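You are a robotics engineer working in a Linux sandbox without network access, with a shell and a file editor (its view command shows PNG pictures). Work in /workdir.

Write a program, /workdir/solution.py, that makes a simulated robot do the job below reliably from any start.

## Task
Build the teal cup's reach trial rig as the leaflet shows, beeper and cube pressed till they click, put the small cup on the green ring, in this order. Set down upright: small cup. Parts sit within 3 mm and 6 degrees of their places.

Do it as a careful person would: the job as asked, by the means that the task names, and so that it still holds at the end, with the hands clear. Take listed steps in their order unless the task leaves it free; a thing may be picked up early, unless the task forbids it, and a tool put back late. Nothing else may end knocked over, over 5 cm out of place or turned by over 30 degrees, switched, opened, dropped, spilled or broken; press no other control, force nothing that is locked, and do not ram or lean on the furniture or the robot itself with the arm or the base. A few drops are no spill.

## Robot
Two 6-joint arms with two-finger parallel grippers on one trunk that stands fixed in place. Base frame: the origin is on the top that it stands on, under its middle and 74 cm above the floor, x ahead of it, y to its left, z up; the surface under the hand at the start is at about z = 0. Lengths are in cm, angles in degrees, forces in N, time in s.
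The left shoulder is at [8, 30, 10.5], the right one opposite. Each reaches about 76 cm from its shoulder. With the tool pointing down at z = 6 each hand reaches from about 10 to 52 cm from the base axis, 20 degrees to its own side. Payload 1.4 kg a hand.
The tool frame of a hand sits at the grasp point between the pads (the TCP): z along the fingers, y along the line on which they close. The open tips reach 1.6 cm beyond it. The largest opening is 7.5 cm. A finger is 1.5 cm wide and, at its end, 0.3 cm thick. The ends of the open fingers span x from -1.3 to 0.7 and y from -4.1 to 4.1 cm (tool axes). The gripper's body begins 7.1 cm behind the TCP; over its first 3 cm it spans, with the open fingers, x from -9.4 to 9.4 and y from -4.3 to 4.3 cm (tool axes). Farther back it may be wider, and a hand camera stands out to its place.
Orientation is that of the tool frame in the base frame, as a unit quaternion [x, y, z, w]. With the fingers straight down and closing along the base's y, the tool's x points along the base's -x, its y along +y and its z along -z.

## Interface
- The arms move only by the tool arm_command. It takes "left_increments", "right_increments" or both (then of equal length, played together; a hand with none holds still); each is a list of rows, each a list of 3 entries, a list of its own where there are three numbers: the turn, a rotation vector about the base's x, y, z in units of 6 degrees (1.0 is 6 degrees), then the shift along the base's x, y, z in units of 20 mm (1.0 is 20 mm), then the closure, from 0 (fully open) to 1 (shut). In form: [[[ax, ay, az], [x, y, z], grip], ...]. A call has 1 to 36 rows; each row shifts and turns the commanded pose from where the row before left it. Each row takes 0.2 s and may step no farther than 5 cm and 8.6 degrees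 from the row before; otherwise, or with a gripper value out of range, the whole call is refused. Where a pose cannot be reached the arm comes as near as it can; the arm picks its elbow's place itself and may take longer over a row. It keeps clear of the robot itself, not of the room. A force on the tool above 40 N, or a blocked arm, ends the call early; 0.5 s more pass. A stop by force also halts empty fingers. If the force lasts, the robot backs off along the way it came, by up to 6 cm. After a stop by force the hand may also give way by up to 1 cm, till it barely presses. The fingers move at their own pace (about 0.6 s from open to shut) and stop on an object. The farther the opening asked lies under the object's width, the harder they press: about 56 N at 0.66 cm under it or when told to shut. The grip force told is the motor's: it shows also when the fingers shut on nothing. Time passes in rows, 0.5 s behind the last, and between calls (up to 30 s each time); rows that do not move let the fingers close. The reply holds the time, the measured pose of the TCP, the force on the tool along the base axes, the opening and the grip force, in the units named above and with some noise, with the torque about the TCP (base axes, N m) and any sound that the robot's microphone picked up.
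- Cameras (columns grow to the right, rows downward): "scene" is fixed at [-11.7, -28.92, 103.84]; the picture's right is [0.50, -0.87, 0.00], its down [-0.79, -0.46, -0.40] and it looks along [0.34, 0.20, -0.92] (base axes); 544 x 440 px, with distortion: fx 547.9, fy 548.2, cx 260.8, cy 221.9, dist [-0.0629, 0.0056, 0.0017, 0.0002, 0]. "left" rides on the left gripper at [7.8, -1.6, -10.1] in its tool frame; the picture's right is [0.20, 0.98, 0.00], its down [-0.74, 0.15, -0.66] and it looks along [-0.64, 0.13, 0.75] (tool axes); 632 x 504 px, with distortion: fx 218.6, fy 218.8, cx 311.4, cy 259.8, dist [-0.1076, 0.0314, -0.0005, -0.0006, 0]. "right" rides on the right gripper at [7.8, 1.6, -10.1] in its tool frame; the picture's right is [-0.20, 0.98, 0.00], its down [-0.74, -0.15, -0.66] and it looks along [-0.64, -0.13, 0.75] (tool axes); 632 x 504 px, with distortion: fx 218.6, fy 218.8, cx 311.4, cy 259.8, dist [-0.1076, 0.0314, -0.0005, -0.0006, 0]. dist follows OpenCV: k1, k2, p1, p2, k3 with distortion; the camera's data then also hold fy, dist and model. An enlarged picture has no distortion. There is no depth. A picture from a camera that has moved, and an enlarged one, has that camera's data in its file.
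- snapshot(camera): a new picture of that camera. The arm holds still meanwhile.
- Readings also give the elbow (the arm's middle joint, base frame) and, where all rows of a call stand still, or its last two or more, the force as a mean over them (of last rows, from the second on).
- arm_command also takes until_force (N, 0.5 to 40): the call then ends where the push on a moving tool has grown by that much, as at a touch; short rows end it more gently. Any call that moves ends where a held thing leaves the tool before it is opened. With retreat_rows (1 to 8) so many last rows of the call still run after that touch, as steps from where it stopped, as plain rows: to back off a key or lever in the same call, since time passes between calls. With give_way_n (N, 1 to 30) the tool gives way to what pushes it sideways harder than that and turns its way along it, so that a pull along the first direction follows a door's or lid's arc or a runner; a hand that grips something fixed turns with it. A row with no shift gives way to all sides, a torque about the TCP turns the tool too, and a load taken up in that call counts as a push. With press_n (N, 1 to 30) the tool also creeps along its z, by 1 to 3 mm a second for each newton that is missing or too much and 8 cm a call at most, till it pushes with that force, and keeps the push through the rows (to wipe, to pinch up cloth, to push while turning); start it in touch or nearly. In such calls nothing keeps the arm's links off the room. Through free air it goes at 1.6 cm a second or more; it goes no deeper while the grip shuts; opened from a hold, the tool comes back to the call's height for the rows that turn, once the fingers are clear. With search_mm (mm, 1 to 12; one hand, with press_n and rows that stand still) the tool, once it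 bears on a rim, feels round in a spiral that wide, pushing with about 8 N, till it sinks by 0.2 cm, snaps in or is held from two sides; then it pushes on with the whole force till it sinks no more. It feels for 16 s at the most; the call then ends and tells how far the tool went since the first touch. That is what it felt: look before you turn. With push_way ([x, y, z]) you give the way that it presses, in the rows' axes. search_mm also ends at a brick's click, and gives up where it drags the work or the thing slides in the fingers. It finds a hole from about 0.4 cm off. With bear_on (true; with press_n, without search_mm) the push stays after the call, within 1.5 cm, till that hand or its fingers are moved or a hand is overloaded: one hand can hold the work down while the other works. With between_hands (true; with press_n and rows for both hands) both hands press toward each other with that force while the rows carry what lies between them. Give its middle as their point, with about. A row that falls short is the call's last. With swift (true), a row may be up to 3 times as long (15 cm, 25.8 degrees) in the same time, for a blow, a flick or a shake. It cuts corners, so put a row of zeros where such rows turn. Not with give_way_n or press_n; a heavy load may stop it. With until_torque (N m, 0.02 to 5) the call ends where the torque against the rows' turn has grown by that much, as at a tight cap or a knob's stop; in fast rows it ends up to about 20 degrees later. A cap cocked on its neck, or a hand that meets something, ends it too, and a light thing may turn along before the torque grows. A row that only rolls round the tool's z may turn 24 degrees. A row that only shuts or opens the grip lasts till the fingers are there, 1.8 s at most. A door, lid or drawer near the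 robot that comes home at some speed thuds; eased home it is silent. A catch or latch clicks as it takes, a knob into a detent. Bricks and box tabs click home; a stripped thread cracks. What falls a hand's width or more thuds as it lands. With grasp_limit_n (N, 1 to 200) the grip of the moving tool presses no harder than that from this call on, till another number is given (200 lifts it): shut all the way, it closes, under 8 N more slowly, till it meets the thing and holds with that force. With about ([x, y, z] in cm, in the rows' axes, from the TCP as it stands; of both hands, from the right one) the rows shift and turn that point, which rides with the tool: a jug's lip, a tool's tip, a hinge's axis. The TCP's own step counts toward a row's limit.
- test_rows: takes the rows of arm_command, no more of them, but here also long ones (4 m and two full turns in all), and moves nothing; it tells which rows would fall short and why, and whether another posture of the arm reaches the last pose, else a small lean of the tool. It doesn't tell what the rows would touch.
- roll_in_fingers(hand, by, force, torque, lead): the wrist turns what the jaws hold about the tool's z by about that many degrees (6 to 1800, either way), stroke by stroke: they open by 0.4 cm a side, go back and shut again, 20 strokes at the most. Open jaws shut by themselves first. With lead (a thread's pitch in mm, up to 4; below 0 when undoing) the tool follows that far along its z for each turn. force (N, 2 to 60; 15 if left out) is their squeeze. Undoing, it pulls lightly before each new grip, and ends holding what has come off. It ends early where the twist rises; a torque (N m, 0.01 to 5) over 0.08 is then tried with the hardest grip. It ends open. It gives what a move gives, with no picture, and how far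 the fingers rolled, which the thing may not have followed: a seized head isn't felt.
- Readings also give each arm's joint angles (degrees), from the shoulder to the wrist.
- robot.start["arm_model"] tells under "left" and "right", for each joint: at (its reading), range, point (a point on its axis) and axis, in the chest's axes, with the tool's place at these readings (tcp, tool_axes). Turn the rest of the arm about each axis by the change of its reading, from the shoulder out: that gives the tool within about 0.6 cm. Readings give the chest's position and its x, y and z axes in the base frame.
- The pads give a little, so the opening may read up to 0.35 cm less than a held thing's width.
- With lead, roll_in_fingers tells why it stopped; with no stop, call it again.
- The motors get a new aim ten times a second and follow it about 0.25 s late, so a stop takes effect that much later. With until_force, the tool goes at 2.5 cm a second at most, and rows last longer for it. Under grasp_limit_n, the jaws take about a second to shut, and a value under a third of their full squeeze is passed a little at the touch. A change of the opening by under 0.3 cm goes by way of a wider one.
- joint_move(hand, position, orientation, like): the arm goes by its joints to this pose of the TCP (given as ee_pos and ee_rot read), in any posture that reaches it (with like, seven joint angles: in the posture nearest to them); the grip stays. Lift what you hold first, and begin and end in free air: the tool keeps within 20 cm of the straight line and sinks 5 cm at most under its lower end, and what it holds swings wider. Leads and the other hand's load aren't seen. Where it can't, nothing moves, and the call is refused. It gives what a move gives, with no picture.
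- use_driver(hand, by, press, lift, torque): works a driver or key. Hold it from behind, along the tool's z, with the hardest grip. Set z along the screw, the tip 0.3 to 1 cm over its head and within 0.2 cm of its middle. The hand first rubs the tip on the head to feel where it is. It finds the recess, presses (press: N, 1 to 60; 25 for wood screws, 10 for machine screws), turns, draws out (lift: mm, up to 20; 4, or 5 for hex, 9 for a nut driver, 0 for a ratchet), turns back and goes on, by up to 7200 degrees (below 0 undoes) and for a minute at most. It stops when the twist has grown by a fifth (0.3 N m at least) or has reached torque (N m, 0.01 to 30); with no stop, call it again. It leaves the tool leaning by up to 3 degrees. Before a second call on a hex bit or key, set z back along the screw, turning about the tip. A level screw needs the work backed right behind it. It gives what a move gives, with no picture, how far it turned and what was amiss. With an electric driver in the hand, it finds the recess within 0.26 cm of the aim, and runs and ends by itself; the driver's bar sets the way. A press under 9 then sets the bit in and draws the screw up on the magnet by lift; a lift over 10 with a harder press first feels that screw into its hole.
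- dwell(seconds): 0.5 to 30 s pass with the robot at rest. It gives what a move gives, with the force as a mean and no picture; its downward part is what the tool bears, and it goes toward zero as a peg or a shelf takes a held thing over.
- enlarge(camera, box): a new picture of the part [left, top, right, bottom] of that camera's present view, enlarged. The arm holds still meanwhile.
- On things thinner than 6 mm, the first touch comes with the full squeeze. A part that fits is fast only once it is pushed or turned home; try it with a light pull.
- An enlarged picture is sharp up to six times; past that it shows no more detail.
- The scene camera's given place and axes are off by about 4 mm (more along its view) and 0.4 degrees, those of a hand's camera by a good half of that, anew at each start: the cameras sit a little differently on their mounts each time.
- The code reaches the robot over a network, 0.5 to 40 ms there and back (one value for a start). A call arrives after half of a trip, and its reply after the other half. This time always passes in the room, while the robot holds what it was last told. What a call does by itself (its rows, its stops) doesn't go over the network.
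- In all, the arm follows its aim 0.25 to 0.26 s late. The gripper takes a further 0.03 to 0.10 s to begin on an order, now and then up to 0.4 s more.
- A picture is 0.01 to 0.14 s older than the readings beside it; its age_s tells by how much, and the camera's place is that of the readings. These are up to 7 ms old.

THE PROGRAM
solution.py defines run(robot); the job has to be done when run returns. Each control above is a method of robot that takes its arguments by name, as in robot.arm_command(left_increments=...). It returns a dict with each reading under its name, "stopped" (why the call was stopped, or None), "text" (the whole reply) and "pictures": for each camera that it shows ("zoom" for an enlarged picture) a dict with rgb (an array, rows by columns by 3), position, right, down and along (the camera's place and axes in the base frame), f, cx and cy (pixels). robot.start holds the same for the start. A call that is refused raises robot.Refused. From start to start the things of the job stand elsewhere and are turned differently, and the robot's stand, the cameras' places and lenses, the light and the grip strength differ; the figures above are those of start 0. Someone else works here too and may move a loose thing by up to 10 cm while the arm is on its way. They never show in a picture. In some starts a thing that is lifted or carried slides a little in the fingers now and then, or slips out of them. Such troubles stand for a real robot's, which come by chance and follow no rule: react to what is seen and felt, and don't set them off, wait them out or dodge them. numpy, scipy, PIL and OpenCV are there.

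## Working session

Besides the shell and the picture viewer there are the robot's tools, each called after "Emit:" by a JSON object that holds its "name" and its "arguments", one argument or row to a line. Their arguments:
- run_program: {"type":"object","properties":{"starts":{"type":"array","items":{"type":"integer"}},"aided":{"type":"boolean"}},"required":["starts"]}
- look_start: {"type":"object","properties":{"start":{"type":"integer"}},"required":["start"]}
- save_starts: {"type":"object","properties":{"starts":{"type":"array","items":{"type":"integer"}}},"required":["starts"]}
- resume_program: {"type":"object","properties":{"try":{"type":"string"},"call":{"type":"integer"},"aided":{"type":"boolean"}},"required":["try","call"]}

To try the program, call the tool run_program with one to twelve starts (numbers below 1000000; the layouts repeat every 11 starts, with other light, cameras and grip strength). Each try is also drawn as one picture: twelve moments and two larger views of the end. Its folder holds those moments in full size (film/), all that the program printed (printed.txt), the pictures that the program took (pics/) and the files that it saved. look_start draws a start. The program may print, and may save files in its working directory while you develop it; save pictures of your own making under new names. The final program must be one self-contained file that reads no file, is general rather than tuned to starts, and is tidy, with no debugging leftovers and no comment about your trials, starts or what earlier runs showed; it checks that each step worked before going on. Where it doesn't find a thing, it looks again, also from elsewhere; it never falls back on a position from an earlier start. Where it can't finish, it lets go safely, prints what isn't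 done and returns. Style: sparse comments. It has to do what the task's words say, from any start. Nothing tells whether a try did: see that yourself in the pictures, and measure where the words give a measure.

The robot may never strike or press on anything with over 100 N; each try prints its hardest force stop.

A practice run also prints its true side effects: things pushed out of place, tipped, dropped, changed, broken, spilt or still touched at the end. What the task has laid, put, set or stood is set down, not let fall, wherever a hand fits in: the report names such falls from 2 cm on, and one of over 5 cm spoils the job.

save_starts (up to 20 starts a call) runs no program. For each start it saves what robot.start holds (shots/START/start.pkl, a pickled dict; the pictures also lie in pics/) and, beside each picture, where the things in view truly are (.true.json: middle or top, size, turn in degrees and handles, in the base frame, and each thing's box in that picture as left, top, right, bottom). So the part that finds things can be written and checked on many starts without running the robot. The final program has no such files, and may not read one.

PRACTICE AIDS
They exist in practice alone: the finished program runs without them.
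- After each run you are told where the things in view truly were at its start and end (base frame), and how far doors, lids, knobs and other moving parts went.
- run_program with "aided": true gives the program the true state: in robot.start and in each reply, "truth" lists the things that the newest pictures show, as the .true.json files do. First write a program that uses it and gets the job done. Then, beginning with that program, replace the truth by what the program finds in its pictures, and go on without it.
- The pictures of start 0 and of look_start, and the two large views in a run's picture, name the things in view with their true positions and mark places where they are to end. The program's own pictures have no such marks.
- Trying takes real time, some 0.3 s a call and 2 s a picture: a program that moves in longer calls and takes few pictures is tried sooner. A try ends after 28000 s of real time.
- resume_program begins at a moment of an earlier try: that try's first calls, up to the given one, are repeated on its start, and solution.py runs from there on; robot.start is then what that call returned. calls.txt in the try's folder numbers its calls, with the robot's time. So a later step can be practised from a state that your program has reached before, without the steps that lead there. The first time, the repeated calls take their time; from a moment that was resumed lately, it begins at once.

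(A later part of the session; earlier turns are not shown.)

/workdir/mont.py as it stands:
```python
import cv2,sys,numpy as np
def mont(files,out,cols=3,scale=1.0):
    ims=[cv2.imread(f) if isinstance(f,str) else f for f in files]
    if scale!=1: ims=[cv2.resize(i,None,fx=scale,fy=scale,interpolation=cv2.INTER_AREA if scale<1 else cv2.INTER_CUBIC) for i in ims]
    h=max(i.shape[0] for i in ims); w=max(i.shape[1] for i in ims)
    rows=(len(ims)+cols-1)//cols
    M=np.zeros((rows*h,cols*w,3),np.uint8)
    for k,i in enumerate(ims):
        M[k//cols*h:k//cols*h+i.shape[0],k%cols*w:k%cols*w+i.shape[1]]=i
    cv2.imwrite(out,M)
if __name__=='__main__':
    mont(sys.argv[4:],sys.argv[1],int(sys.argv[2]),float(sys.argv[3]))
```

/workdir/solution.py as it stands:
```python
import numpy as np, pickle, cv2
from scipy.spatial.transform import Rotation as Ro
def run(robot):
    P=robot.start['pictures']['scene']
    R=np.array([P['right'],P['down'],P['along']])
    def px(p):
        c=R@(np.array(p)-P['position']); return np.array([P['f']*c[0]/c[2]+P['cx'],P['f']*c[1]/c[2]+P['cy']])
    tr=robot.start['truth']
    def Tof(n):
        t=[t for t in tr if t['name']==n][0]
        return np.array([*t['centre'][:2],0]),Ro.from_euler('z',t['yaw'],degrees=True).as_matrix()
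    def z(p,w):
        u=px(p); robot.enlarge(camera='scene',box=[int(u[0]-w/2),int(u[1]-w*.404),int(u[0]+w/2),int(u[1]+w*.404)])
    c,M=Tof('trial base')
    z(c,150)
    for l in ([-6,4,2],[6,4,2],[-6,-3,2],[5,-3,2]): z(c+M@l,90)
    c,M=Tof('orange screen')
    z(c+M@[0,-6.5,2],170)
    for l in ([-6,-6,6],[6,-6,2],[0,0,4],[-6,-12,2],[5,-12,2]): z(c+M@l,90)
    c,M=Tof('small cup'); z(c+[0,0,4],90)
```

Emit:
{"name": "run_program", "arguments": {
  "starts": [10,7,2],
  "aided": true
}}

```text
start 10: the program ran to its end; ended at 0 s after 12 calls; force stops 0; side effects: none; picture: runs/004_start10/film.png
truly, at the start (base frame, cm): trial base middle [23.5, -16.5, 1.8], turned -90.0 degrees; slotted post middle [26.5, 19.6, 6.3], turned -86.0 degrees; slotted post middle [27.1, 13.1, 6.3], turned -86.0 degrees; orange screen middle [33.7, 11.6, 4.6], turned -86.0 degrees; top rail middle [20.2, 11.6, 2.3], turned -86.0 degrees; marker cube middle [27.5, 7.6, 2.6], turned -86.0 degrees; blue beeper middle [28.0, 1.2, 2.0], turned -86.0 degrees; small cup middle [20.2, -44.0, 4.1], turned -144.0 degrees; green ring top [21.0, -20.5, 1.4], turned -90.0 degrees; yellow wooden block middle [33.0, 29.0, 2.0], turned -76.0 degrees; red tomato tub middle [38.0, -38.6, 4.1], turned -19.0 degrees; blue wooden block middle [28.0, 40.0, 2.0], turned -93.0 degrees; trial rig leaflet middle [53.4, 16.8, 13.3], turned -90.0 degrees; red wooden block middle [23.0, 32.0, 2.0], turned -110.0 degrees; microphone middle [47.5, -14.4, 2.8], turned -26.0 degrees; foam windscreen middle [42.0, -11.7, 3.7], turned -26.0 degrees
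truly, at the end (base frame, cm): trial base middle [23.5, -16.5, 1.8], turned -90.0 degrees; slotted post middle [26.5, 19.6, 6.3], turned -86.0 degrees; slotted post middle [27.1, 13.1, 6.3], turned -86.0 degrees; orange screen middle [33.7, 11.6, 4.6], turned -86.0 degrees; top rail middle [20.2, 11.6, 2.3], turned -86.0 degrees; marker cube middle [27.5, 7.6, 2.6], turned -86.0 degrees; blue beeper middle [28.0, 1.2, 2.0], turned -86.0 degrees; small cup middle [20.2, -44.0, 4.1], turned -144.0 degrees; green ring top [21.0, -20.5, 1.4], turned -90.0 degrees; yellow wooden block middle [33.0, 29.0, 2.0], turned -76.0 degrees; red tomato tub middle [38.0, -38.6, 4.1], turned -19.0 degrees; blue wooden block middle [28.0, 40.0, 2.0], turned -93.0 degrees; trial rig leaflet middle [53.4, 16.8, 13.3], turned -90.0 degrees; red wooden block middle [23.0, 32.0, 2.0], turned -110.0 degrees; microphone middle [47.5, -14.4, 2.8], turned -26.0 degrees; foam windscreen middle [42.0, -11.7, 3.7], turned -26.0 degrees

start 7: the program ran to its end; ended at 0 s after 12 calls; force stops 0; side effects: none; picture: runs/004_start7/film.png
truly, at the start (base frame, cm): trial base middle [23.2, -41.6, 1.8], turned -90.0 degrees; slotted post middle [30.4, -0.7, 6.3], turned -99.0 degrees; slotted post middle [29.4, -7.1, 6.3], turned -99.0 degrees; orange screen middle [35.5, -10.0, 4.6], turned -99.0 degrees; top rail middle [22.3, -7.0, 2.3], turned -99.0 degrees; marker cube middle [28.6, -12.5, 2.6], turned -99.0 degrees; blue beeper middle [27.6, -19.0, 2.0], turned -99.0 degrees; small cup middle [26.7, -63.5, 4.1], turned -97.0 degrees; foam windscreen middle [42.0, -31.7, 3.7], turned -26.0 degrees; microphone middle [47.5, -34.4, 2.8], turned -26.0 degrees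; microphone mute button middle [50.6, -36.0, 4.3], slid to -0.0 (shut 0.0, open 0.2); cereal bowl middle [52.0, 27.0, 3.4], turned -90.0 degrees; blue wooden block middle [28.0, 20.0, 2.0], turned -93.0 degrees; green wooden block middle [22.0, 30.0, 2.0], turned -59.0 degrees; yellow corn tub middle [23.0, 42.0, 2.8], turned -60.0 degrees; yellow wooden block middle [33.0, 9.0, 2.0], turned -76.0 degrees
truly, at the end (base frame, cm): trial base middle [23.2, -41.6, 1.8], turned -90.0 degrees; slotted post middle [30.4, -0.7, 6.3], turned -99.0 degrees; slotted post middle [29.4, -7.1, 6.3], turned -99.0 degrees; orange screen middle [35.5, -10.0, 4.6], turned -99.0 degrees; top rail middle [22.3, -7.0, 2.3], turned -99.0 degrees; marker cube middle [28.6, -12.5, 2.6], turned -99.0 degrees; blue beeper middle [27.6, -19.0, 2.0], turned -99.0 degrees; small cup middle [26.7, -63.5, 4.1], turned -97.0 degrees; foam windscreen middle [42.0, -31.7, 3.7], turned -26.0 degrees; microphone middle [47.5, -34.4, 2.8], turned -26.0 degrees; microphone mute button middle [50.6, -36.0, 4.3], slid to -0.0 (shut 0.0, open 0.2); cereal bowl middle [52.0, 27.0, 3.4], turned -90.0 degrees; blue wooden block middle [28.0, 20.0, 2.0], turned -93.0 degrees; green wooden block middle [22.0, 30.0, 2.0], turned -59.0 degrees; yellow corn tub middle [23.0, 42.0, 2.8], turned -60.0 degrees; yellow wooden block middle [33.0, 9.0, 2.0], turned -76.0 degrees
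truly, parts that move: microphone mute button slides from 0 (shut) to 2 (open) mm: -0 at the start, -0 to -0 on the way, -0 at the end

start 2: the program ran to its end; ended at 0 s after 12 calls; force stops 0; side effects: none; picture: runs/004_start2/film.png
truly, at the start (base frame, cm): trial base middle [23.6, -18.4, 1.8], turned -75.0 degrees; slotted post middle [29.6, 17.6, 6.3], turned -95.0 degrees; slotted post middle [29.0, 11.2, 6.3], turned -95.0 degrees; orange screen middle [35.3, 8.6, 4.6], turned -95.0 degrees; top rail middle [22.0, 10.7, 2.3], turned -95.0 degrees; marker cube middle [28.6, 5.7, 2.6], turned -95.0 degrees; blue beeper middle [28.0, -0.8, 2.0], turned -95.0 degrees; small cup middle [27.7, -41.5, 4.1], turned -96.0 degrees; green ring top [22.2, -22.9, 1.4], turned -75.0 degrees; yellow wooden block middle [33.0, 29.0, 2.0], turned -76.0 degrees; blue wooden block middle [28.0, 40.0, 2.0], turned -93.0 degrees; trial rig leaflet middle [53.0, 16.5, 13.3], turned -90.0 degrees; microphone mute button middle [50.6, -16.0, 4.3], slid to -0.0 (shut 0.0, open 0.2); microphone middle [47.5, -14.4, 2.8], turned -26.0 degrees; red wooden block middle [23.0, 32.0, 2.0], turned -110.0 degrees; foam windscreen middle [42.0, -11.7, 3.7], turned -26.0 degrees
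truly, at the end (base frame, cm): trial base middle [23.6, -18.4, 1.8], turned -75.0 degrees; slotted post middle [29.6, 17.6, 6.3], turned -95.0 degrees; slotted post middle [29.0, 11.2, 6.3], turned -95.0 degrees; orange screen middle [35.3, 8.6, 4.6], turned -95.0 degrees; top rail middle [22.0, 10.7, 2.3], turned -95.0 degrees; marker cube middle [28.6, 5.7, 2.6], turned -95.0 degrees; blue beeper middle [28.0, -0.8, 2.0], turned -95.0 degrees; small cup middle [27.7, -41.5, 4.1], turned -96.0 degrees; green ring top [22.2, -22.9, 1.4], turned -75.0 degrees; yellow wooden block middle [33.0, 29.0, 2.0], turned -76.0 degrees; blue wooden block middle [28.0, 40.0, 2.0], turned -93.0 degrees; trial rig leaflet middle [53.0, 16.5, 13.3], turned -90.0 degrees; microphone mute button middle [50.6, -16.0, 4.3], slid to -0.0 (shut 0.0, open 0.2); microphone middle [47.5, -14.4, 2.8], turned -26.0 degrees; red wooden block middle [23.0, 32.0, 2.0], turned -110.0 degrees; foam windscreen middle [42.0, -11.7, 3.7], turned -26.0 degrees
truly, parts that move: microphone mute button slides from 0 (shut) to 2 (open) mm: -0 at the start, -0 to -0 on the way, -0 at the end
```

```bash
cd /workdir; cat > rect.py <<'E'
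import cv2,json,numpy as np
from scipy.spatial.transform import Rotation as Ro
def load(f):
    P=json.load(open(f+'.json')); P['rgb']=cv2.imread(f+'.png')[:,:,::-1].copy()
    for k in ('position','right','down','along'): P[k]=np.array(P[k])
    return P
def rect(P,c,yaw,z,x0,x1,y0,y1,s=40,grid=True):
    X,Y=np.meshgrid(np.arange(x0,x1,1/s),np.arange(y1,y0,-1/s))
    W=np.stack([X,Y,0*X+z],-1)@Ro.from_euler('z',yaw,degrees=True).as_matrix().T+[c[0],c[1],0]
    C=(W-P['position'])@np.array([P['right'],P['down'],P['along']]).T
    im=cv2.remap(P['rgb'][:,:,::-1],(P['f']*C[...,0]/C[...,2]+P['cx']).astype('f4'),(P['f']*C[...,1]/C[...,2]+P['cy']).astype('f4'),cv2.INTER_CUBIC)
    im=(255*(im/255.)**0.7).astype('u1')
    if grid:
        for x in range(int(np.ceil(x0)),int(x1)+1):
            for y in range(int(np.ceil(y0)),int(y1)+1):
                cv2.drawMarker(im,(int(round((x-x0)*s)),int(round((y1-y)*s))),(0,255,255) if x%5 or y%5 else (0,0,255),cv2.MARKER_CROSS,5)
    return im
E
python3 -c "
from rect import *
from mont import mont
d='runs/004_start10/pics/'
a=rect(load(d+'001_zoom'),(23.5,-16.5),-90,1.4,-12,12,-9,9)
b=rect(load(d+'006_zoom'),(33.7,11.6),-86,0.8,-13,13,-17,4,36)
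mont([a,b],'tmp/a.png',2)
mont([d+'002_zoom.png',d+'003_zoom.png',d+'004_zoom.png']+['runs/004_start7/pics/%03d_zoom.png'%i for i in (2,7,10)],'tmp/b.png',3)
"
```

```text
(no output)
```

View /workdir/tmp/a.png

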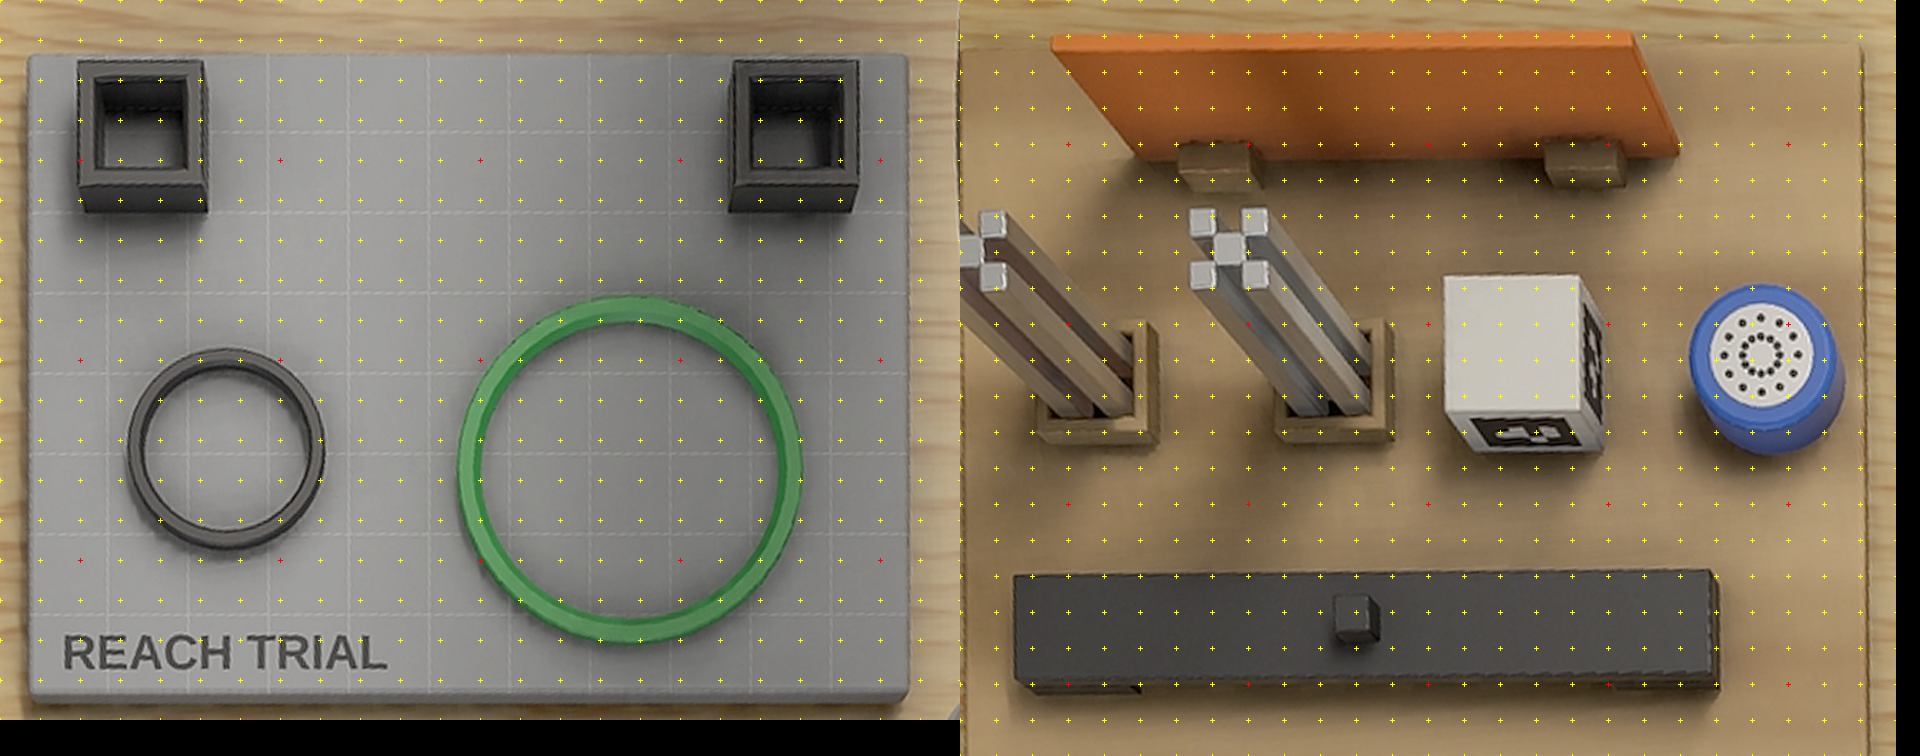

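View /workdir/tmp/b.png

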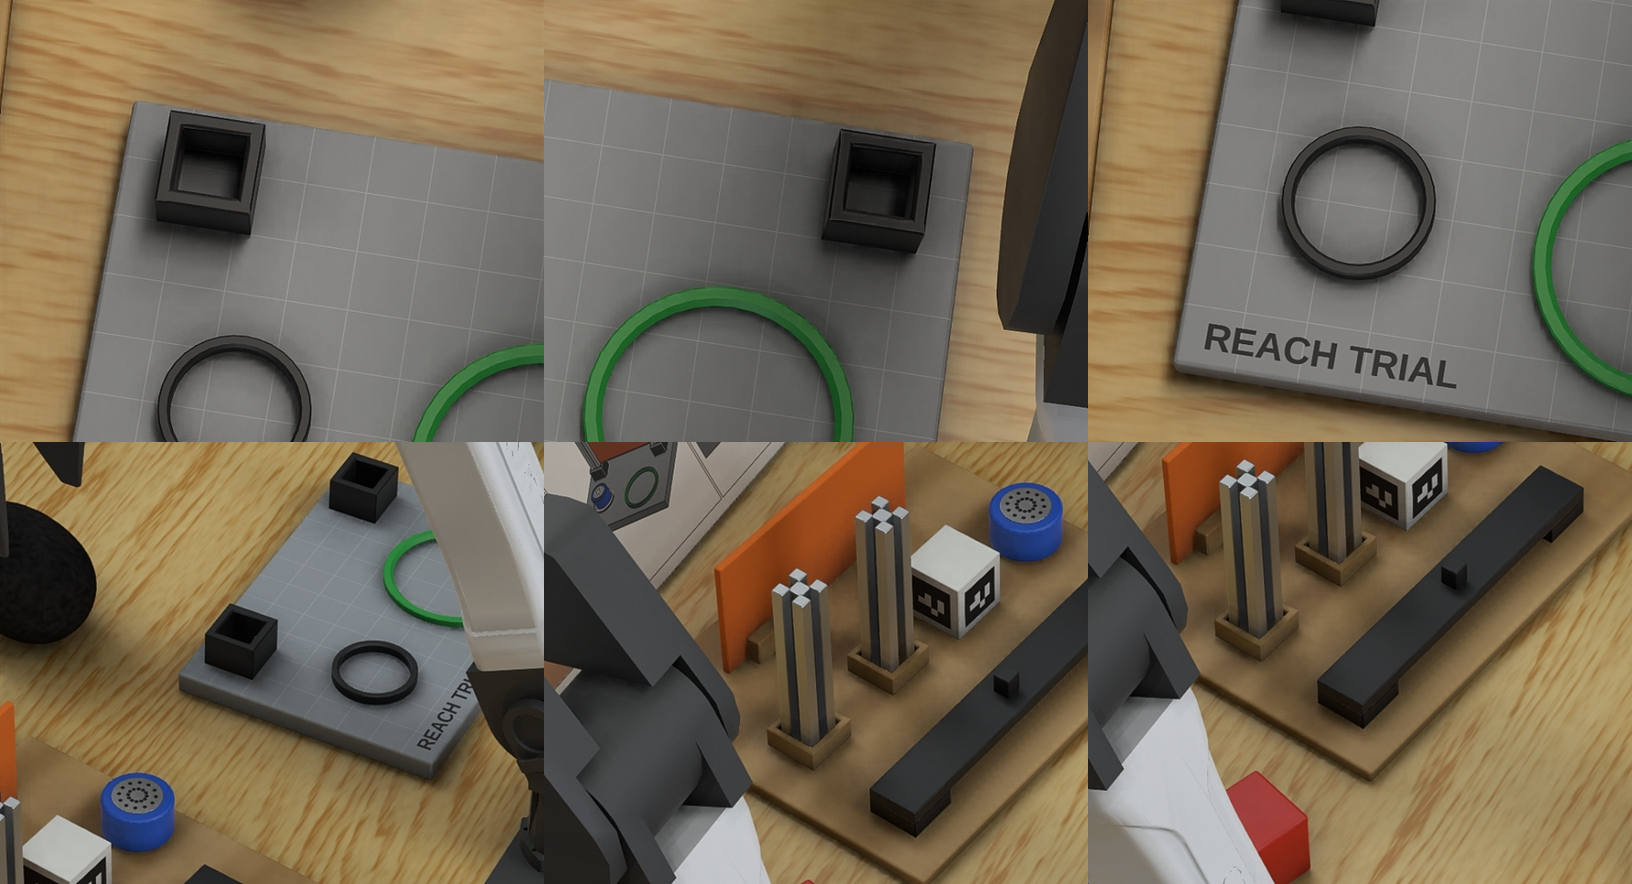

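Emit:
{"name": "save_starts", "arguments": {
  "starts": [11,12,13,14,15,16,17,18,19,20,21,22,23,24,25,26,27,28,29,30]
}}

```text
shots/11: start.pkl, pics/000_scene.true.json, pics/000_right.true.json, pics/000_left.true.json
shots/12: start.pkl, pics/000_scene.true.json, pics/000_right.true.json, pics/000_left.true.json
shots/13: start.pkl, pics/000_scene.true.json, pics/000_right.true.json, pics/000_left.true.json
shots/14: start.pkl, pics/000_scene.true.json, pics/000_right.true.json, pics/000_left.true.json
shots/15: start.pkl, pics/000_scene.true.json, pics/000_right.true.json, pics/000_left.true.json
shots/16: start.pkl, pics/000_scene.true.json, pics/000_right.true.json, pics/000_left.true.json
shots/17: start.pkl, pics/000_scene.true.json, pics/000_right.true.json, pics/000_left.true.json
shots/18: start.pkl, pics/000_scene.true.json, pics/000_right.true.json, pics/000_left.true.json
shots/19: start.pkl, pics/000_scene.true.json, pics/000_right.true.json, pics/000_left.true.json
shots/20: start.pkl, pics/000_scene.true.json, pics/000_right.true.json, pics/000_left.true.json
shots/21: start.pkl, pics/000_scene.true.json, pics/000_right.true.json, pics/000_left.true.json
shots/22: start.pkl, pics/000_scene.true.json, pics/000_right.true.json, pics/000_left.true.json
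shots/23: start.pkl, pics/000_scene.true.json, pics/000_right.true.json, pics/000_left.true.json
shots/24: start.pkl, pics/000_scene.true.json, pics/000_right.true.json, pics/000_left.true.json
shots/25: start.pkl, pics/000_scene.true.json, pics/000_right.true.json, pics/000_left.true.json
shots/26: start.pkl, pics/000_scene.true.json, pics/000_right.true.json, pics/000_left.true.json
shots/27: start.pkl, pics/000_scene.true.json, pics/000_right.true.json, pics/000_left.true.json
shots/28: start.pkl, pics/000_scene.true.json, pics/000_right.true.json, pics/000_left.true.json
shots/29: start.pkl, pics/000_scene.true.json, pics/000_right.true.json, pics/000_left.true.json
shots/30: start.pkl, pics/000_scene.true.json, pics/000_right.true.json, pics/000_left.true.json
```

```bash
cd /workdir; python3 -c "
import json,pickle
for i in range(11,31):
    s=pickle.load(open(f'shots/{i}/start.pkl','rb'))
    t=json.load(open(f'shots/{i}/pics/000_scene.true.json'))['things']
    print(i,i%11,s['right_ee_pos'],s['pictures']['scene']['position'],s['pictures']['scene']['f'],s['pictures']['right']['f'],[(x['centre'],x['yaw']) for x in t if x['name'] in('trial base','top rail')])
"; python3 mont.py tmp/a.png 5 0.7 shots/{11..30}/pics/000_scene.png
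```

```text
11 0 [39.72, -29.51, 11.93] [ -3.53 -15.57 108.52] 552.2 218.6 [([25.5, -19.3, 1.8], -93.0), ([15.8, 11.8, 2.3], -102.0)]
12 1 [39.63, -29.54, 11.9] [ -4.8    1.81 109.23] 529.2 218.6 [([23.2, -21.1, 1.8], -74.0), ([23.3, 9.3, 2.3], -86.0)]
13 2 [39.76, -29.58, 11.91] [-17.59 -27.5  137.91] 571.4 218.6 [([23.6, -18.4, 1.8], -75.0), ([22.0, 10.7, 2.3], -95.0)]
14 3 [39.75, -29.57, 11.9] [-12.57   3.25 110.49] 450.6 218.6 [([22.6, -44.6, 1.8], -107.0), ([14.4, -10.1, 2.3], -90.0)]
15 4 [39.71, -29.57, 11.91] [ -3.5  -18.39 108.93] 557.8 218.6 [([24.1, -19.8, 1.8], -93.0), ([19.7, 13.1, 2.3], -97.0)]
16 5 [39.86, -29.55, 12.65] [ -7.65 -14.89 111.29] 491.9 218.6 [([21.8, -34.9, 1.8], -94.0), ([12.3, 1.4, 2.3], -98.0)]
17 6 [39.56, -29.55, 12.01] [-17.13  -9.53 105.55] 558.5 218.6 [([22.9, -18.2, 1.8], -93.0), ([15.2, 9.2, 2.3], -88.0)]
18 7 [39.71, -29.53, 11.96] [-28.24   4.6  140.38] 571.4 218.6 [([23.2, -41.6, 1.8], -90.0), ([22.3, -7.0, 2.3], -99.0)]
19 8 [39.75, -29.58, 11.89] [-18.98 -24.9  105.75] 518.5 218.6 [([23.4, -36.0, 1.8], -92.0), ([14.0, -0.7, 2.3], -102.0)]
20 9 [39.7, -29.6, 12.59] [ -4.29 -34.32 112.48] 527.6 218.6 [([24.5, -39.9, 1.8], -84.0), ([10.6, -8.5, 2.3], -91.0)]
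21 10 [39.71, -29.61, 11.91] [-10.29 -24.35 105.95] 529.0 218.6 [([23.5, -16.5, 1.8], -90.0), ([20.2, 11.6, 2.3], -86.0)]
22 0 [39.75, -29.52, 11.93] [-10.76 -22.16 105.55] 557.2 218.6 [([25.5, -19.3, 1.8], -93.0), ([15.8, 11.8, 2.3], -102.0)]
23 1 [39.64, -29.55, 11.91] [-10.87  -4.4  107.99] 494.4 218.6 [([23.2, -21.1, 1.8], -74.0), ([23.3, 9.3, 2.3], -86.0)]
24 2 [39.76, -29.56, 11.93] [ -0.95 -16.6  107.42] 571.4 218.6 [([23.6, -18.4, 1.8], -75.0), ([22.0, 10.7, 2.3], -95.0)]
25 3 [39.74, -29.59, 11.9] [-59.27  58.25  95.51] 571.4 218.6 [([22.6, -44.6, 1.8], -107.0), ([14.4, -10.1, 2.3], -90.0)]
26 4 [39.69, -29.57, 11.9] [-41.13  67.05 156.32] 571.4 218.6 [([24.1, -19.8, 1.8], -93.0), ([19.7, 13.1, 2.3], -97.0)]
27 5 [39.85, -29.57, 12.65] [ -4.9  -22.2  111.82] 490.5 218.6 [([21.8, -34.9, 1.8], -94.0), ([12.3, 1.4, 2.3], -98.0)]
28 6 [39.56, -29.54, 12.01] [-31.02  50.61  71.21] 475.4 218.6 [([22.9, -18.2, 1.8], -93.0), ([15.2, 9.2, 2.3], -88.0)]
29 7 [39.69, -29.56, 11.96] [-32.   -32.36 140.24] 571.4 218.6 [([23.2, -41.6, 1.8], -90.0), ([22.3, -7.0, 2.3], -99.0)]
30 8 [39.74, -29.58, 11.88] [-16.72 -26.53 106.5 ] 522.1 218.6 [([23.4, -36.0, 1.8], -92.0), ([14.0, -0.7, 2.3], -102.0)]
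```

View /workdir/tmp/a.png

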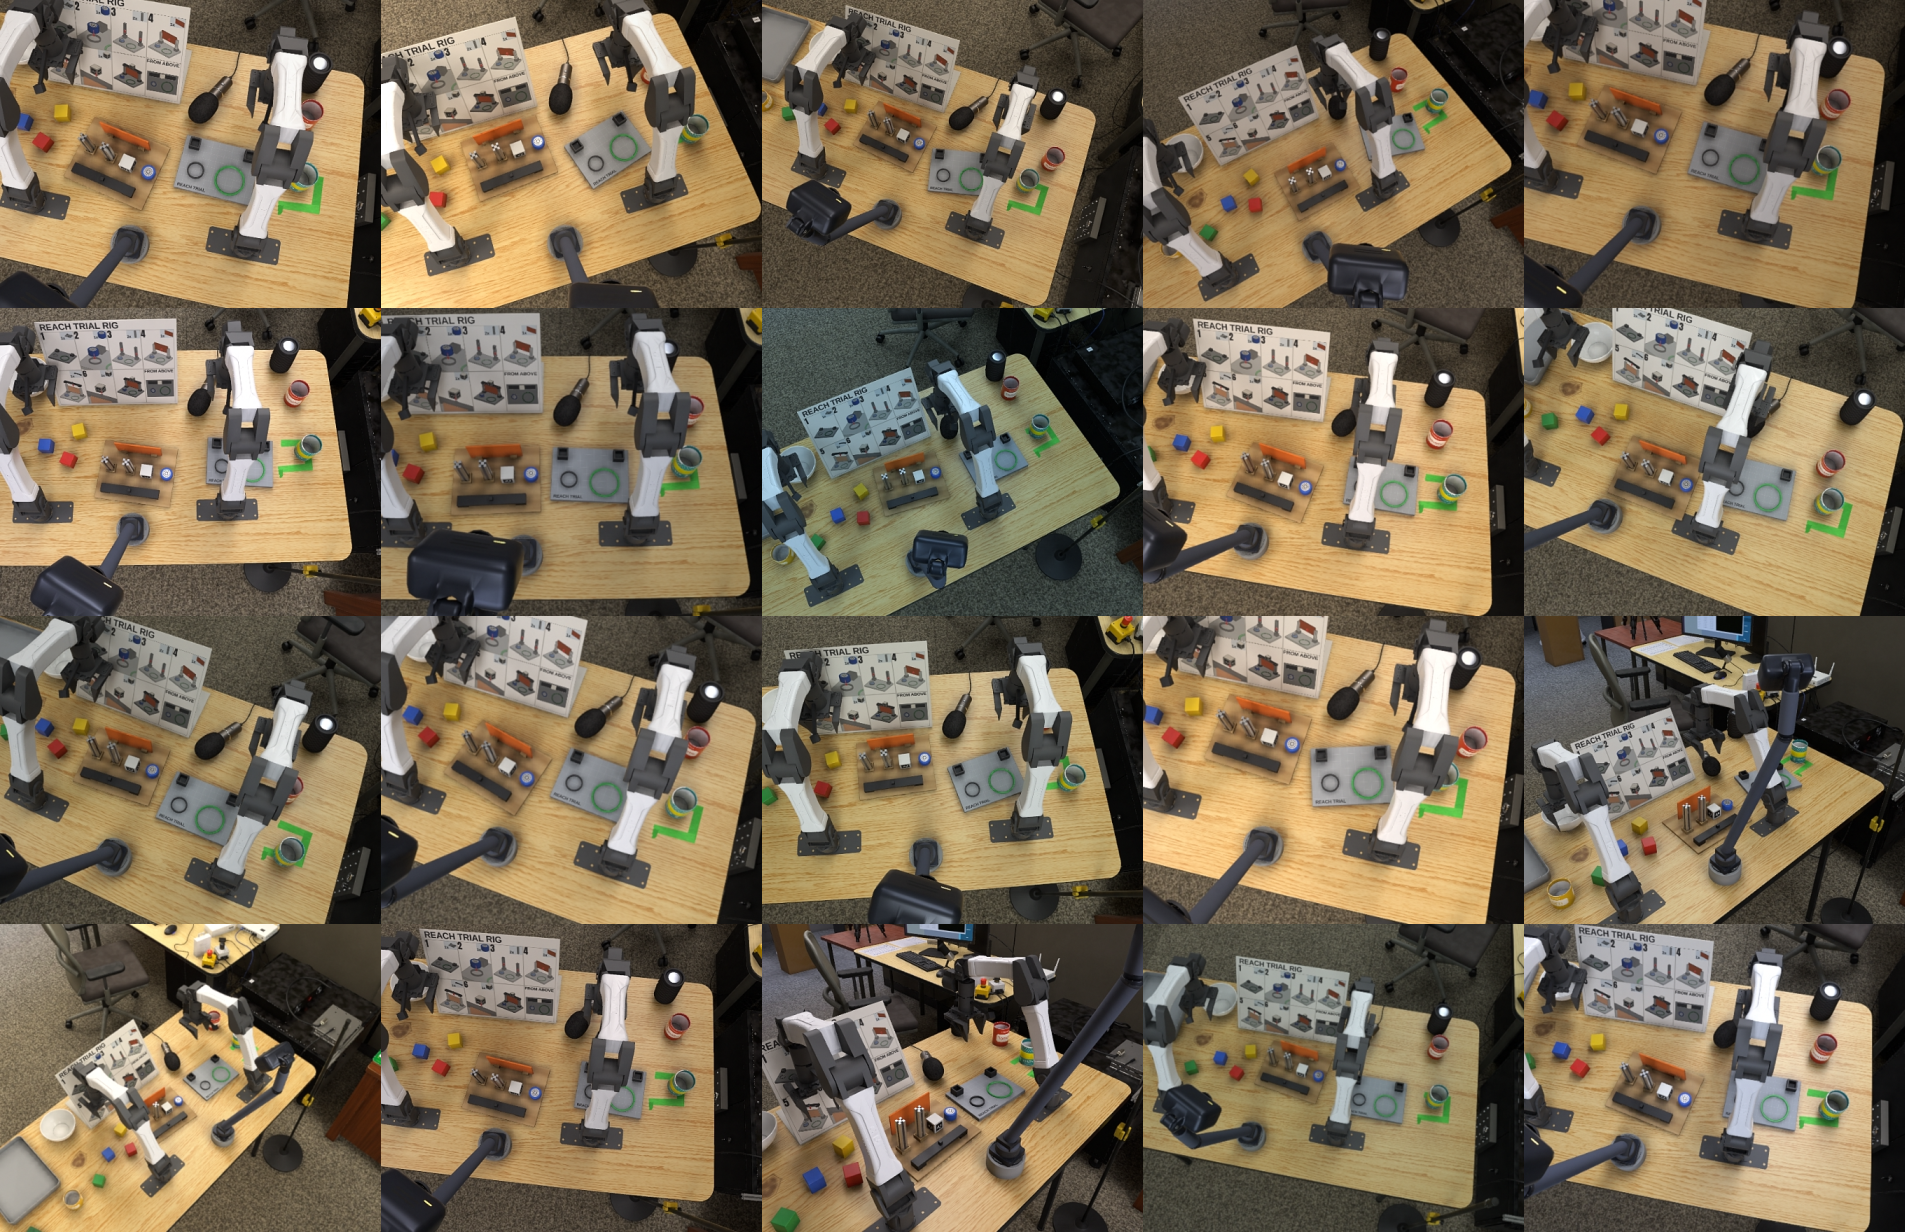

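```bash
cd /workdir; cat > exp_head.py <<'E'
import numpy as np, pickle
from scipy.spatial.transform import Rotation as Ro
np.set_printoptions(precision=2,suppress=True,linewidth=160)
def pose(p,yaw=0,lean=0,roll=0):
    T=np.eye(4); T[:3,3]=p
    T[:3,:3]=Ro.from_euler('ZYX',[yaw,-lean,roll],degrees=True).as_matrix()@np.diag([-1,1,-1.])
    return T
def meas(r,h='right'):
    T=np.eye(4); T[:3,3]=r[h+'_ee_pos']; T[:3,:3]=Ro.from_quat(r[h+'_ee_rot']).as_matrix(); return T
class X:
    def __init__(s,robot):
        s.robot=robot; s.log=[]; s.cmd={h:meas(robot.start,h) for h in('left','right')}; s.rec(robot.start,'start')
    def rec(s,r,tag):
        s.log.append((tag,s.cmd['right'].copy(),{k:v for k,v in r.items() if k!='pictures'},{k:{a:b for a,b in v.items() if a!='rgb'} for k,v in r.get('pictures',{}).items()}))
        if r.get('stopped'): print(tag,r['stopped'])
        return r
    def go(s,T,g=0,tag='go',v=3,h='right',**kw):
        c=s.cmd[h]; d=T[:3,3]-c[:3,3]; w=np.degrees(Ro.from_matrix(T[:3,:3]@c[:3,:3].T).as_rotvec())
        n=int(max(1,np.ceil(np.linalg.norm(d)/v),np.ceil(np.linalg.norm(w)/7)))
        r=s.robot.arm_command(**{h+'_increments':[[list(w/6/n),list(d/2/n),g]]*n},**kw)
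        s.cmd[h]=T.copy()
        return s.rec(r,tag)
    def snap(s,c='right'): return s.rec(s.robot.snapshot(camera=c),'snap')
    def zoom(s,box,c='right'): return s.rec(s.robot.enlarge(camera=c,box=[int(b) for b in box]),'zoom')
    def scene(s,p,w):
        P=s.robot.start['pictures']['scene']; c=np.array([P['right'],P['down'],P['along']])@(np.array(p)-P['position'])
        u=np.array([P['f']*c[0]/c[2]+P['cx'],P['f']*c[1]/c[2]+P['cy']])
        return s.zoom([u[0]-w/2,u[1]-w*.404,u[0]+w/2,u[1]+w*.404],'scene')
    def save(s): pickle.dump(s.log,open('log.pkl','wb'))
E
cat exp_head.py > solution.py; cat >> solution.py <<'E'
def run(robot):
    x=X(robot)
    x.go(pose([36,-30,15]))
    for yaw in (-30,15,60,105):
        p=np.array([30,-20,10.]); x.go(pose(p,yaw)); x.scene(p+[0,0,7],140)
    x.go(pose([32,-20,4],0))
    for g in (0,.35,.7,1):
        x.go(pose([32,-20,4],0),g); x.go(pose([32,-20,4],0),g); x.snap(); x.zoom([190,180,430,372])
    x.scene([32,-20,6],90)
    x.go(pose([32,-20,8],60),1); x.scene([32,-20,10],90)
    x.go(pose([32,-20,8],-30),1); x.scene([32,-20,10],90)
    x.save()
E
```

```text
(no output)
```

Emit:
{"name": "run_program", "arguments": {
  "starts": [28]
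}}

```text
start 28: the program ran to its end; ended at 24 s after 31 calls; force stops 0; side effects: none; picture: runs/006_start28/film.png
truly, at the start (base frame, cm): trial base middle [22.9, -18.2, 1.8], turned -93.0 degrees; slotted post middle [21.9, 17.0, 6.3], turned -88.0 degrees; slotted post middle [22.1, 10.5, 6.3], turned -88.0 degrees; orange screen middle [28.7, 8.7, 4.6], turned -88.0 degrees; top rail middle [15.2, 9.2, 2.3], turned -88.0 degrees; marker cube middle [22.3, 5.0, 2.6], turned -88.0 degrees; blue beeper middle [22.5, -1.5, 2.0], turned -88.0 degrees; small cup middle [25.3, -45.2, 4.1], turned -128.0 degrees; green ring top [20.2, -22.1, 1.4], turned -93.0 degrees; yellow wooden block middle [33.0, 29.0, 2.0], turned -76.0 degrees; blue wooden block middle [28.0, 40.0, 2.0], turned -93.0 degrees; trial rig leaflet middle [53.0, 16.5, 13.3], turned -90.0 degrees; microphone mute button middle [50.6, -16.0, 4.3], slid to -0.0 (shut 0.0, open 0.2); red wooden block middle [23.0, 32.0, 2.0], turned -110.0 degrees; microphone middle [47.5, -14.4, 2.8], turned -26.0 degrees; foam windscreen middle [42.0, -11.7, 3.7], turned -26.0 degrees
truly, at the end (base frame, cm): trial base middle [22.9, -18.2, 1.8], turned -93.0 degrees; slotted post middle [21.9, 17.0, 6.3], turned -88.0 degrees; slotted post middle [22.1, 10.5, 6.3], turned -88.0 degrees; orange screen middle [28.7, 8.7, 4.6], turned -88.0 degrees; top rail middle [15.2, 9.2, 2.3], turned -88.0 degrees; marker cube middle [22.3, 5.0, 2.6], turned -88.0 degrees; blue beeper middle [22.5, -1.5, 2.0], turned -88.0 degrees; small cup middle [25.3, -45.2, 4.1], turned -128.0 degrees; green ring top [20.2, -22.1, 1.4], turned -93.0 degrees; yellow wooden block middle [33.0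, 29.0, 2.0], turned -76.0 degrees; foam windscreen middle [42.0, -11.7, 3.7], turned -26.0 degrees; microphone middle [47.5, -14.4, 2.8], turned -26.0 degrees; blue wooden block middle [28.0, 40.0, 2.0], turned -93.0 degrees; trial rig leaflet middle [53.0, 16.5, 13.3], turned -90.0 degrees; red wooden block middle [23.0, 32.0, 2.0], turned -110.0 degrees; microphone mute button middle [50.6, -16.0, 4.3], slid to -0.0 (shut 0.0, open 0.2)
truly, parts that move: microphone mute button slides from 0 (shut) to 2 (open) mm: -0 at the start, -0 to -0 on the way, -0 at the end
```

```bash
cd /workdir; d=$(ls -d runs/*start28); ls $d/pics/*.png; python3 mont.py tmp/a.png 4 0.85 $(ls $d/pics/*zoom.png)
```

```text
runs/006_start28/pics/000_left.png
runs/006_start28/pics/000_right.png
runs/006_start28/pics/000_scene.png
runs/006_start28/pics/003_zoom.png
runs/006_start28/pics/005_zoom.png
runs/006_start28/pics/008_zoom.png
runs/006_start28/pics/010_zoom.png
runs/006_start28/pics/015_right.png
runs/006_start28/pics/016_zoom.png
runs/006_start28/pics/019_right.png
runs/006_start28/pics/020_zoom.png
runs/006_start28/pics/023_right.png
runs/006_start28/pics/024_zoom.png
runs/006_start28/pics/028_right.png
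runs/006_start28/pics/029_zoom.png
runs/006_start28/pics/030_zoom.png
runs/006_start28/pics/032_zoom.png
runs/006_start28/pics/035_zoom.png
```

View /workdir/tmp/a.png

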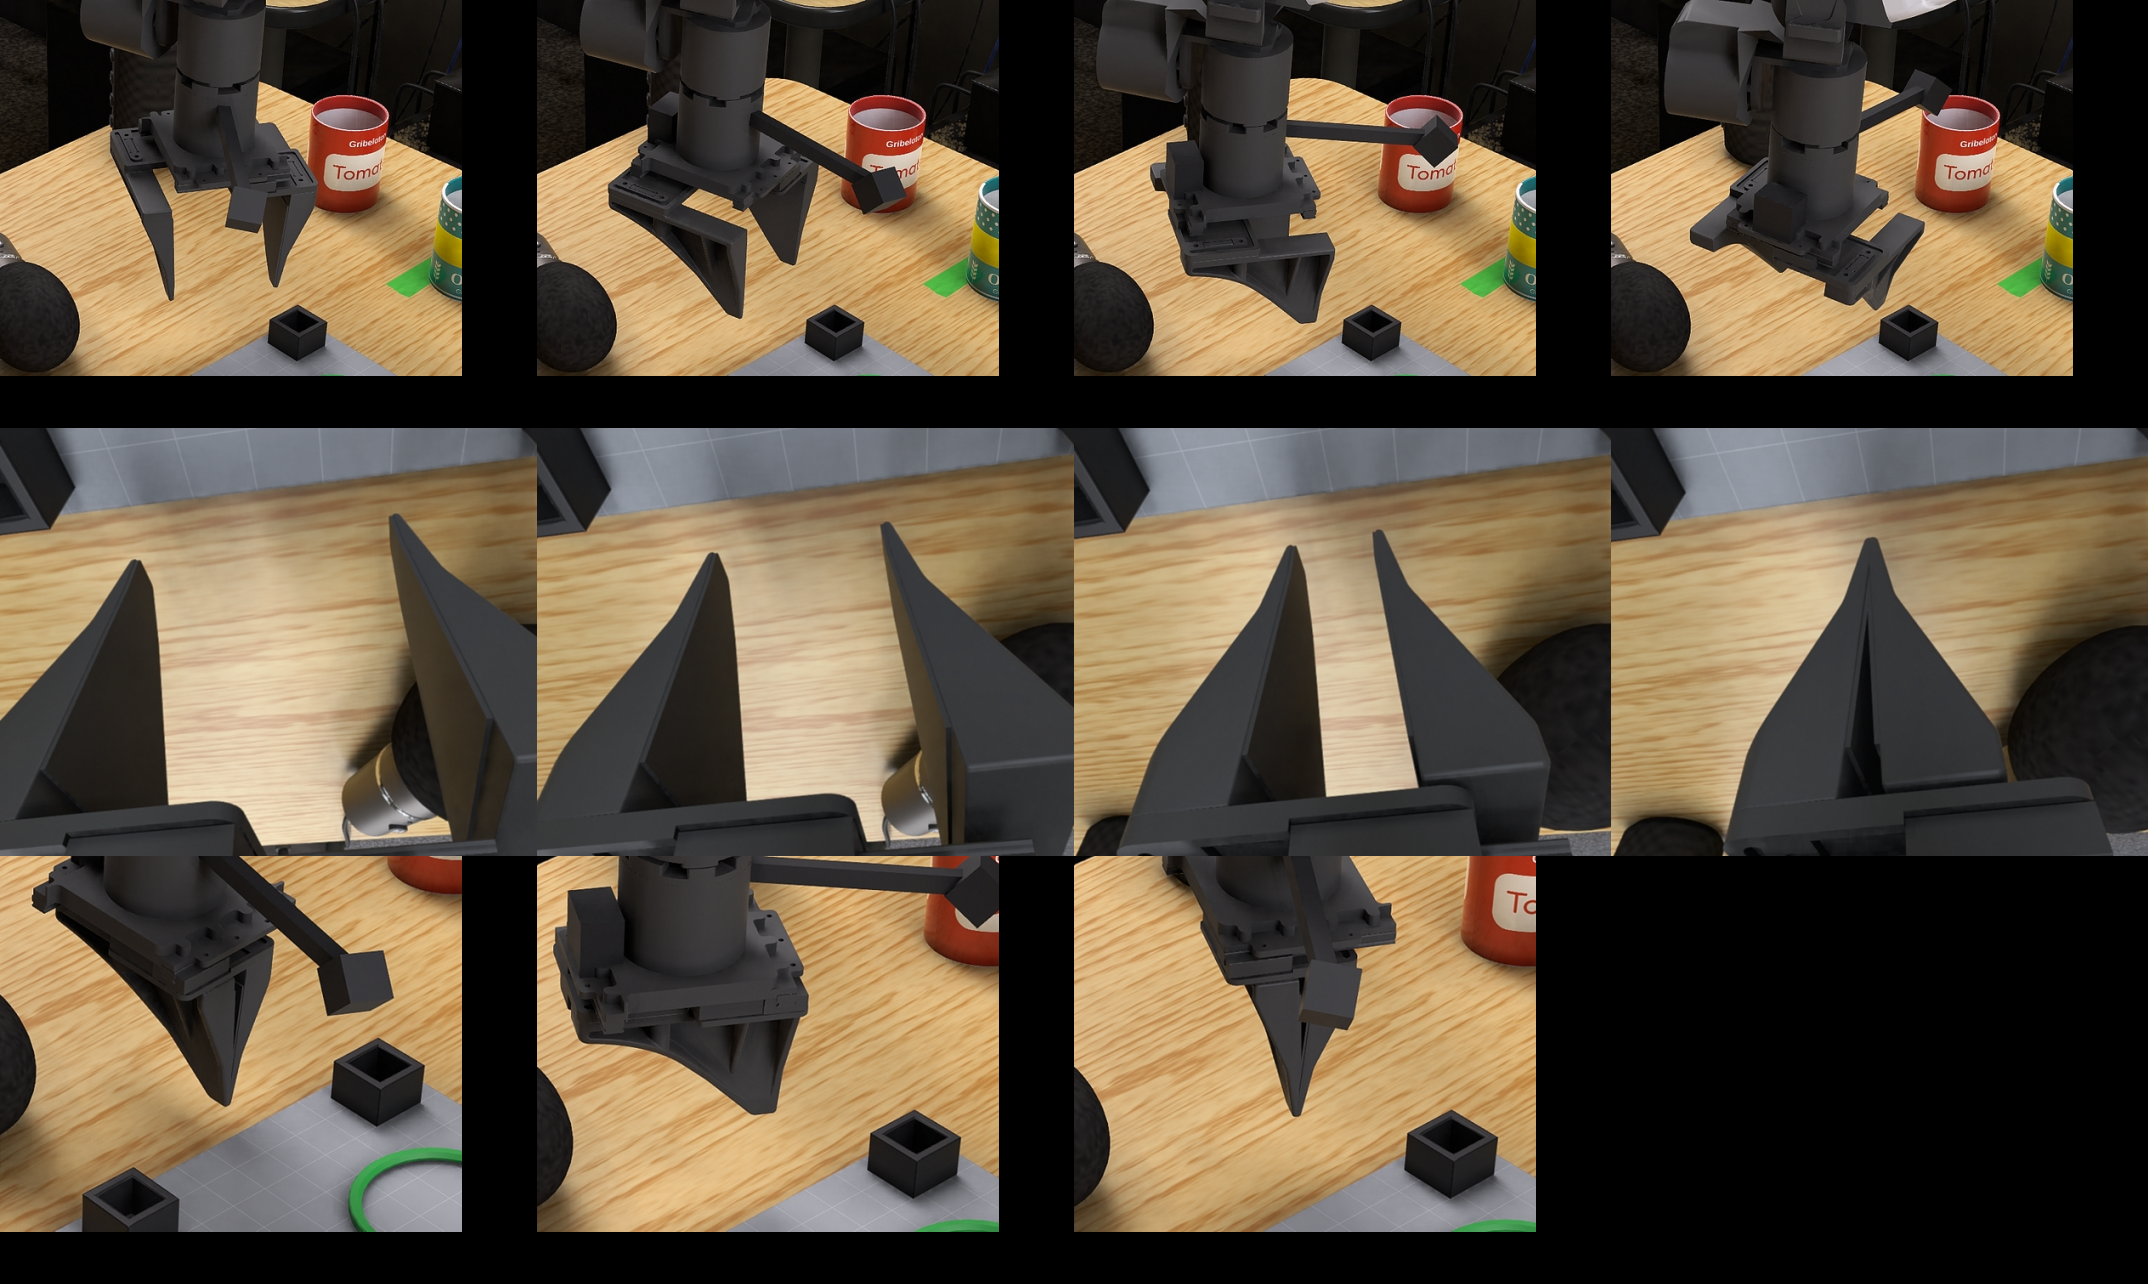

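```bash
cd /workdir; cat exp_head.py > solution.py; cat >> solution.py <<'E'
def run(robot):
    x=X(robot)
    tr=robot.start['truth']
    def fr(n):
        t=[t for t in tr if t['name']==n][0]
        M=Ro.from_euler('z',t['yaw'],degrees=True).as_matrix(); c=np.array([*t['centre'][:2],0])
        return (lambda l:c+M@l),t['yaw']+90
    B,by=fr('trial base'); K,ky=fr('orange screen')
    x.go(pose([36,-30,16]))
    for T,z in [(pose(B([0,4,16]),by,0),0),(pose(B([0,4,22]),by,20),0),(pose(B([8,6,13]),by,30),1),(pose(B([8,6,9]),by,0),1),(pose(B([-8,6,9]),by,0),1),(pose(B([-8,6,13]),by,30),0),
              (pose(B([-6,-2,6]),by+30,0),1),(pose(B([0,5.6,16]),by+90,0),0),(pose(B([0,5.6,16]),by+90,20),0),(pose(B([-8,5.6,12]),by+90,30),0),
              (pose(K([10,-6.5,10]),ky+90,15),1),(pose(K([3.5,-6.5,14]),ky+90,25),1),(pose(K([-2,-6.5,16]),ky+90,35),1),(pose(K([-2,-8,18]),ky+45,35),0),(pose(K([0,-13,17]),ky+90,30),0),
              (pose(K([8,-9,15]),ky+45,20),0),(pose(B([4,-2,16]),by,20),0),(pose(B([22,2,15]),-45,10),1),(pose(B([0,4,16]),by-45,10),0),(pose(B([0,4,16]),by,0),0)]:
        x.go(T); x.snap()
        if z: x.zoom([160,40,476,292])
    x.save()
E
```

```text
(no output)
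```

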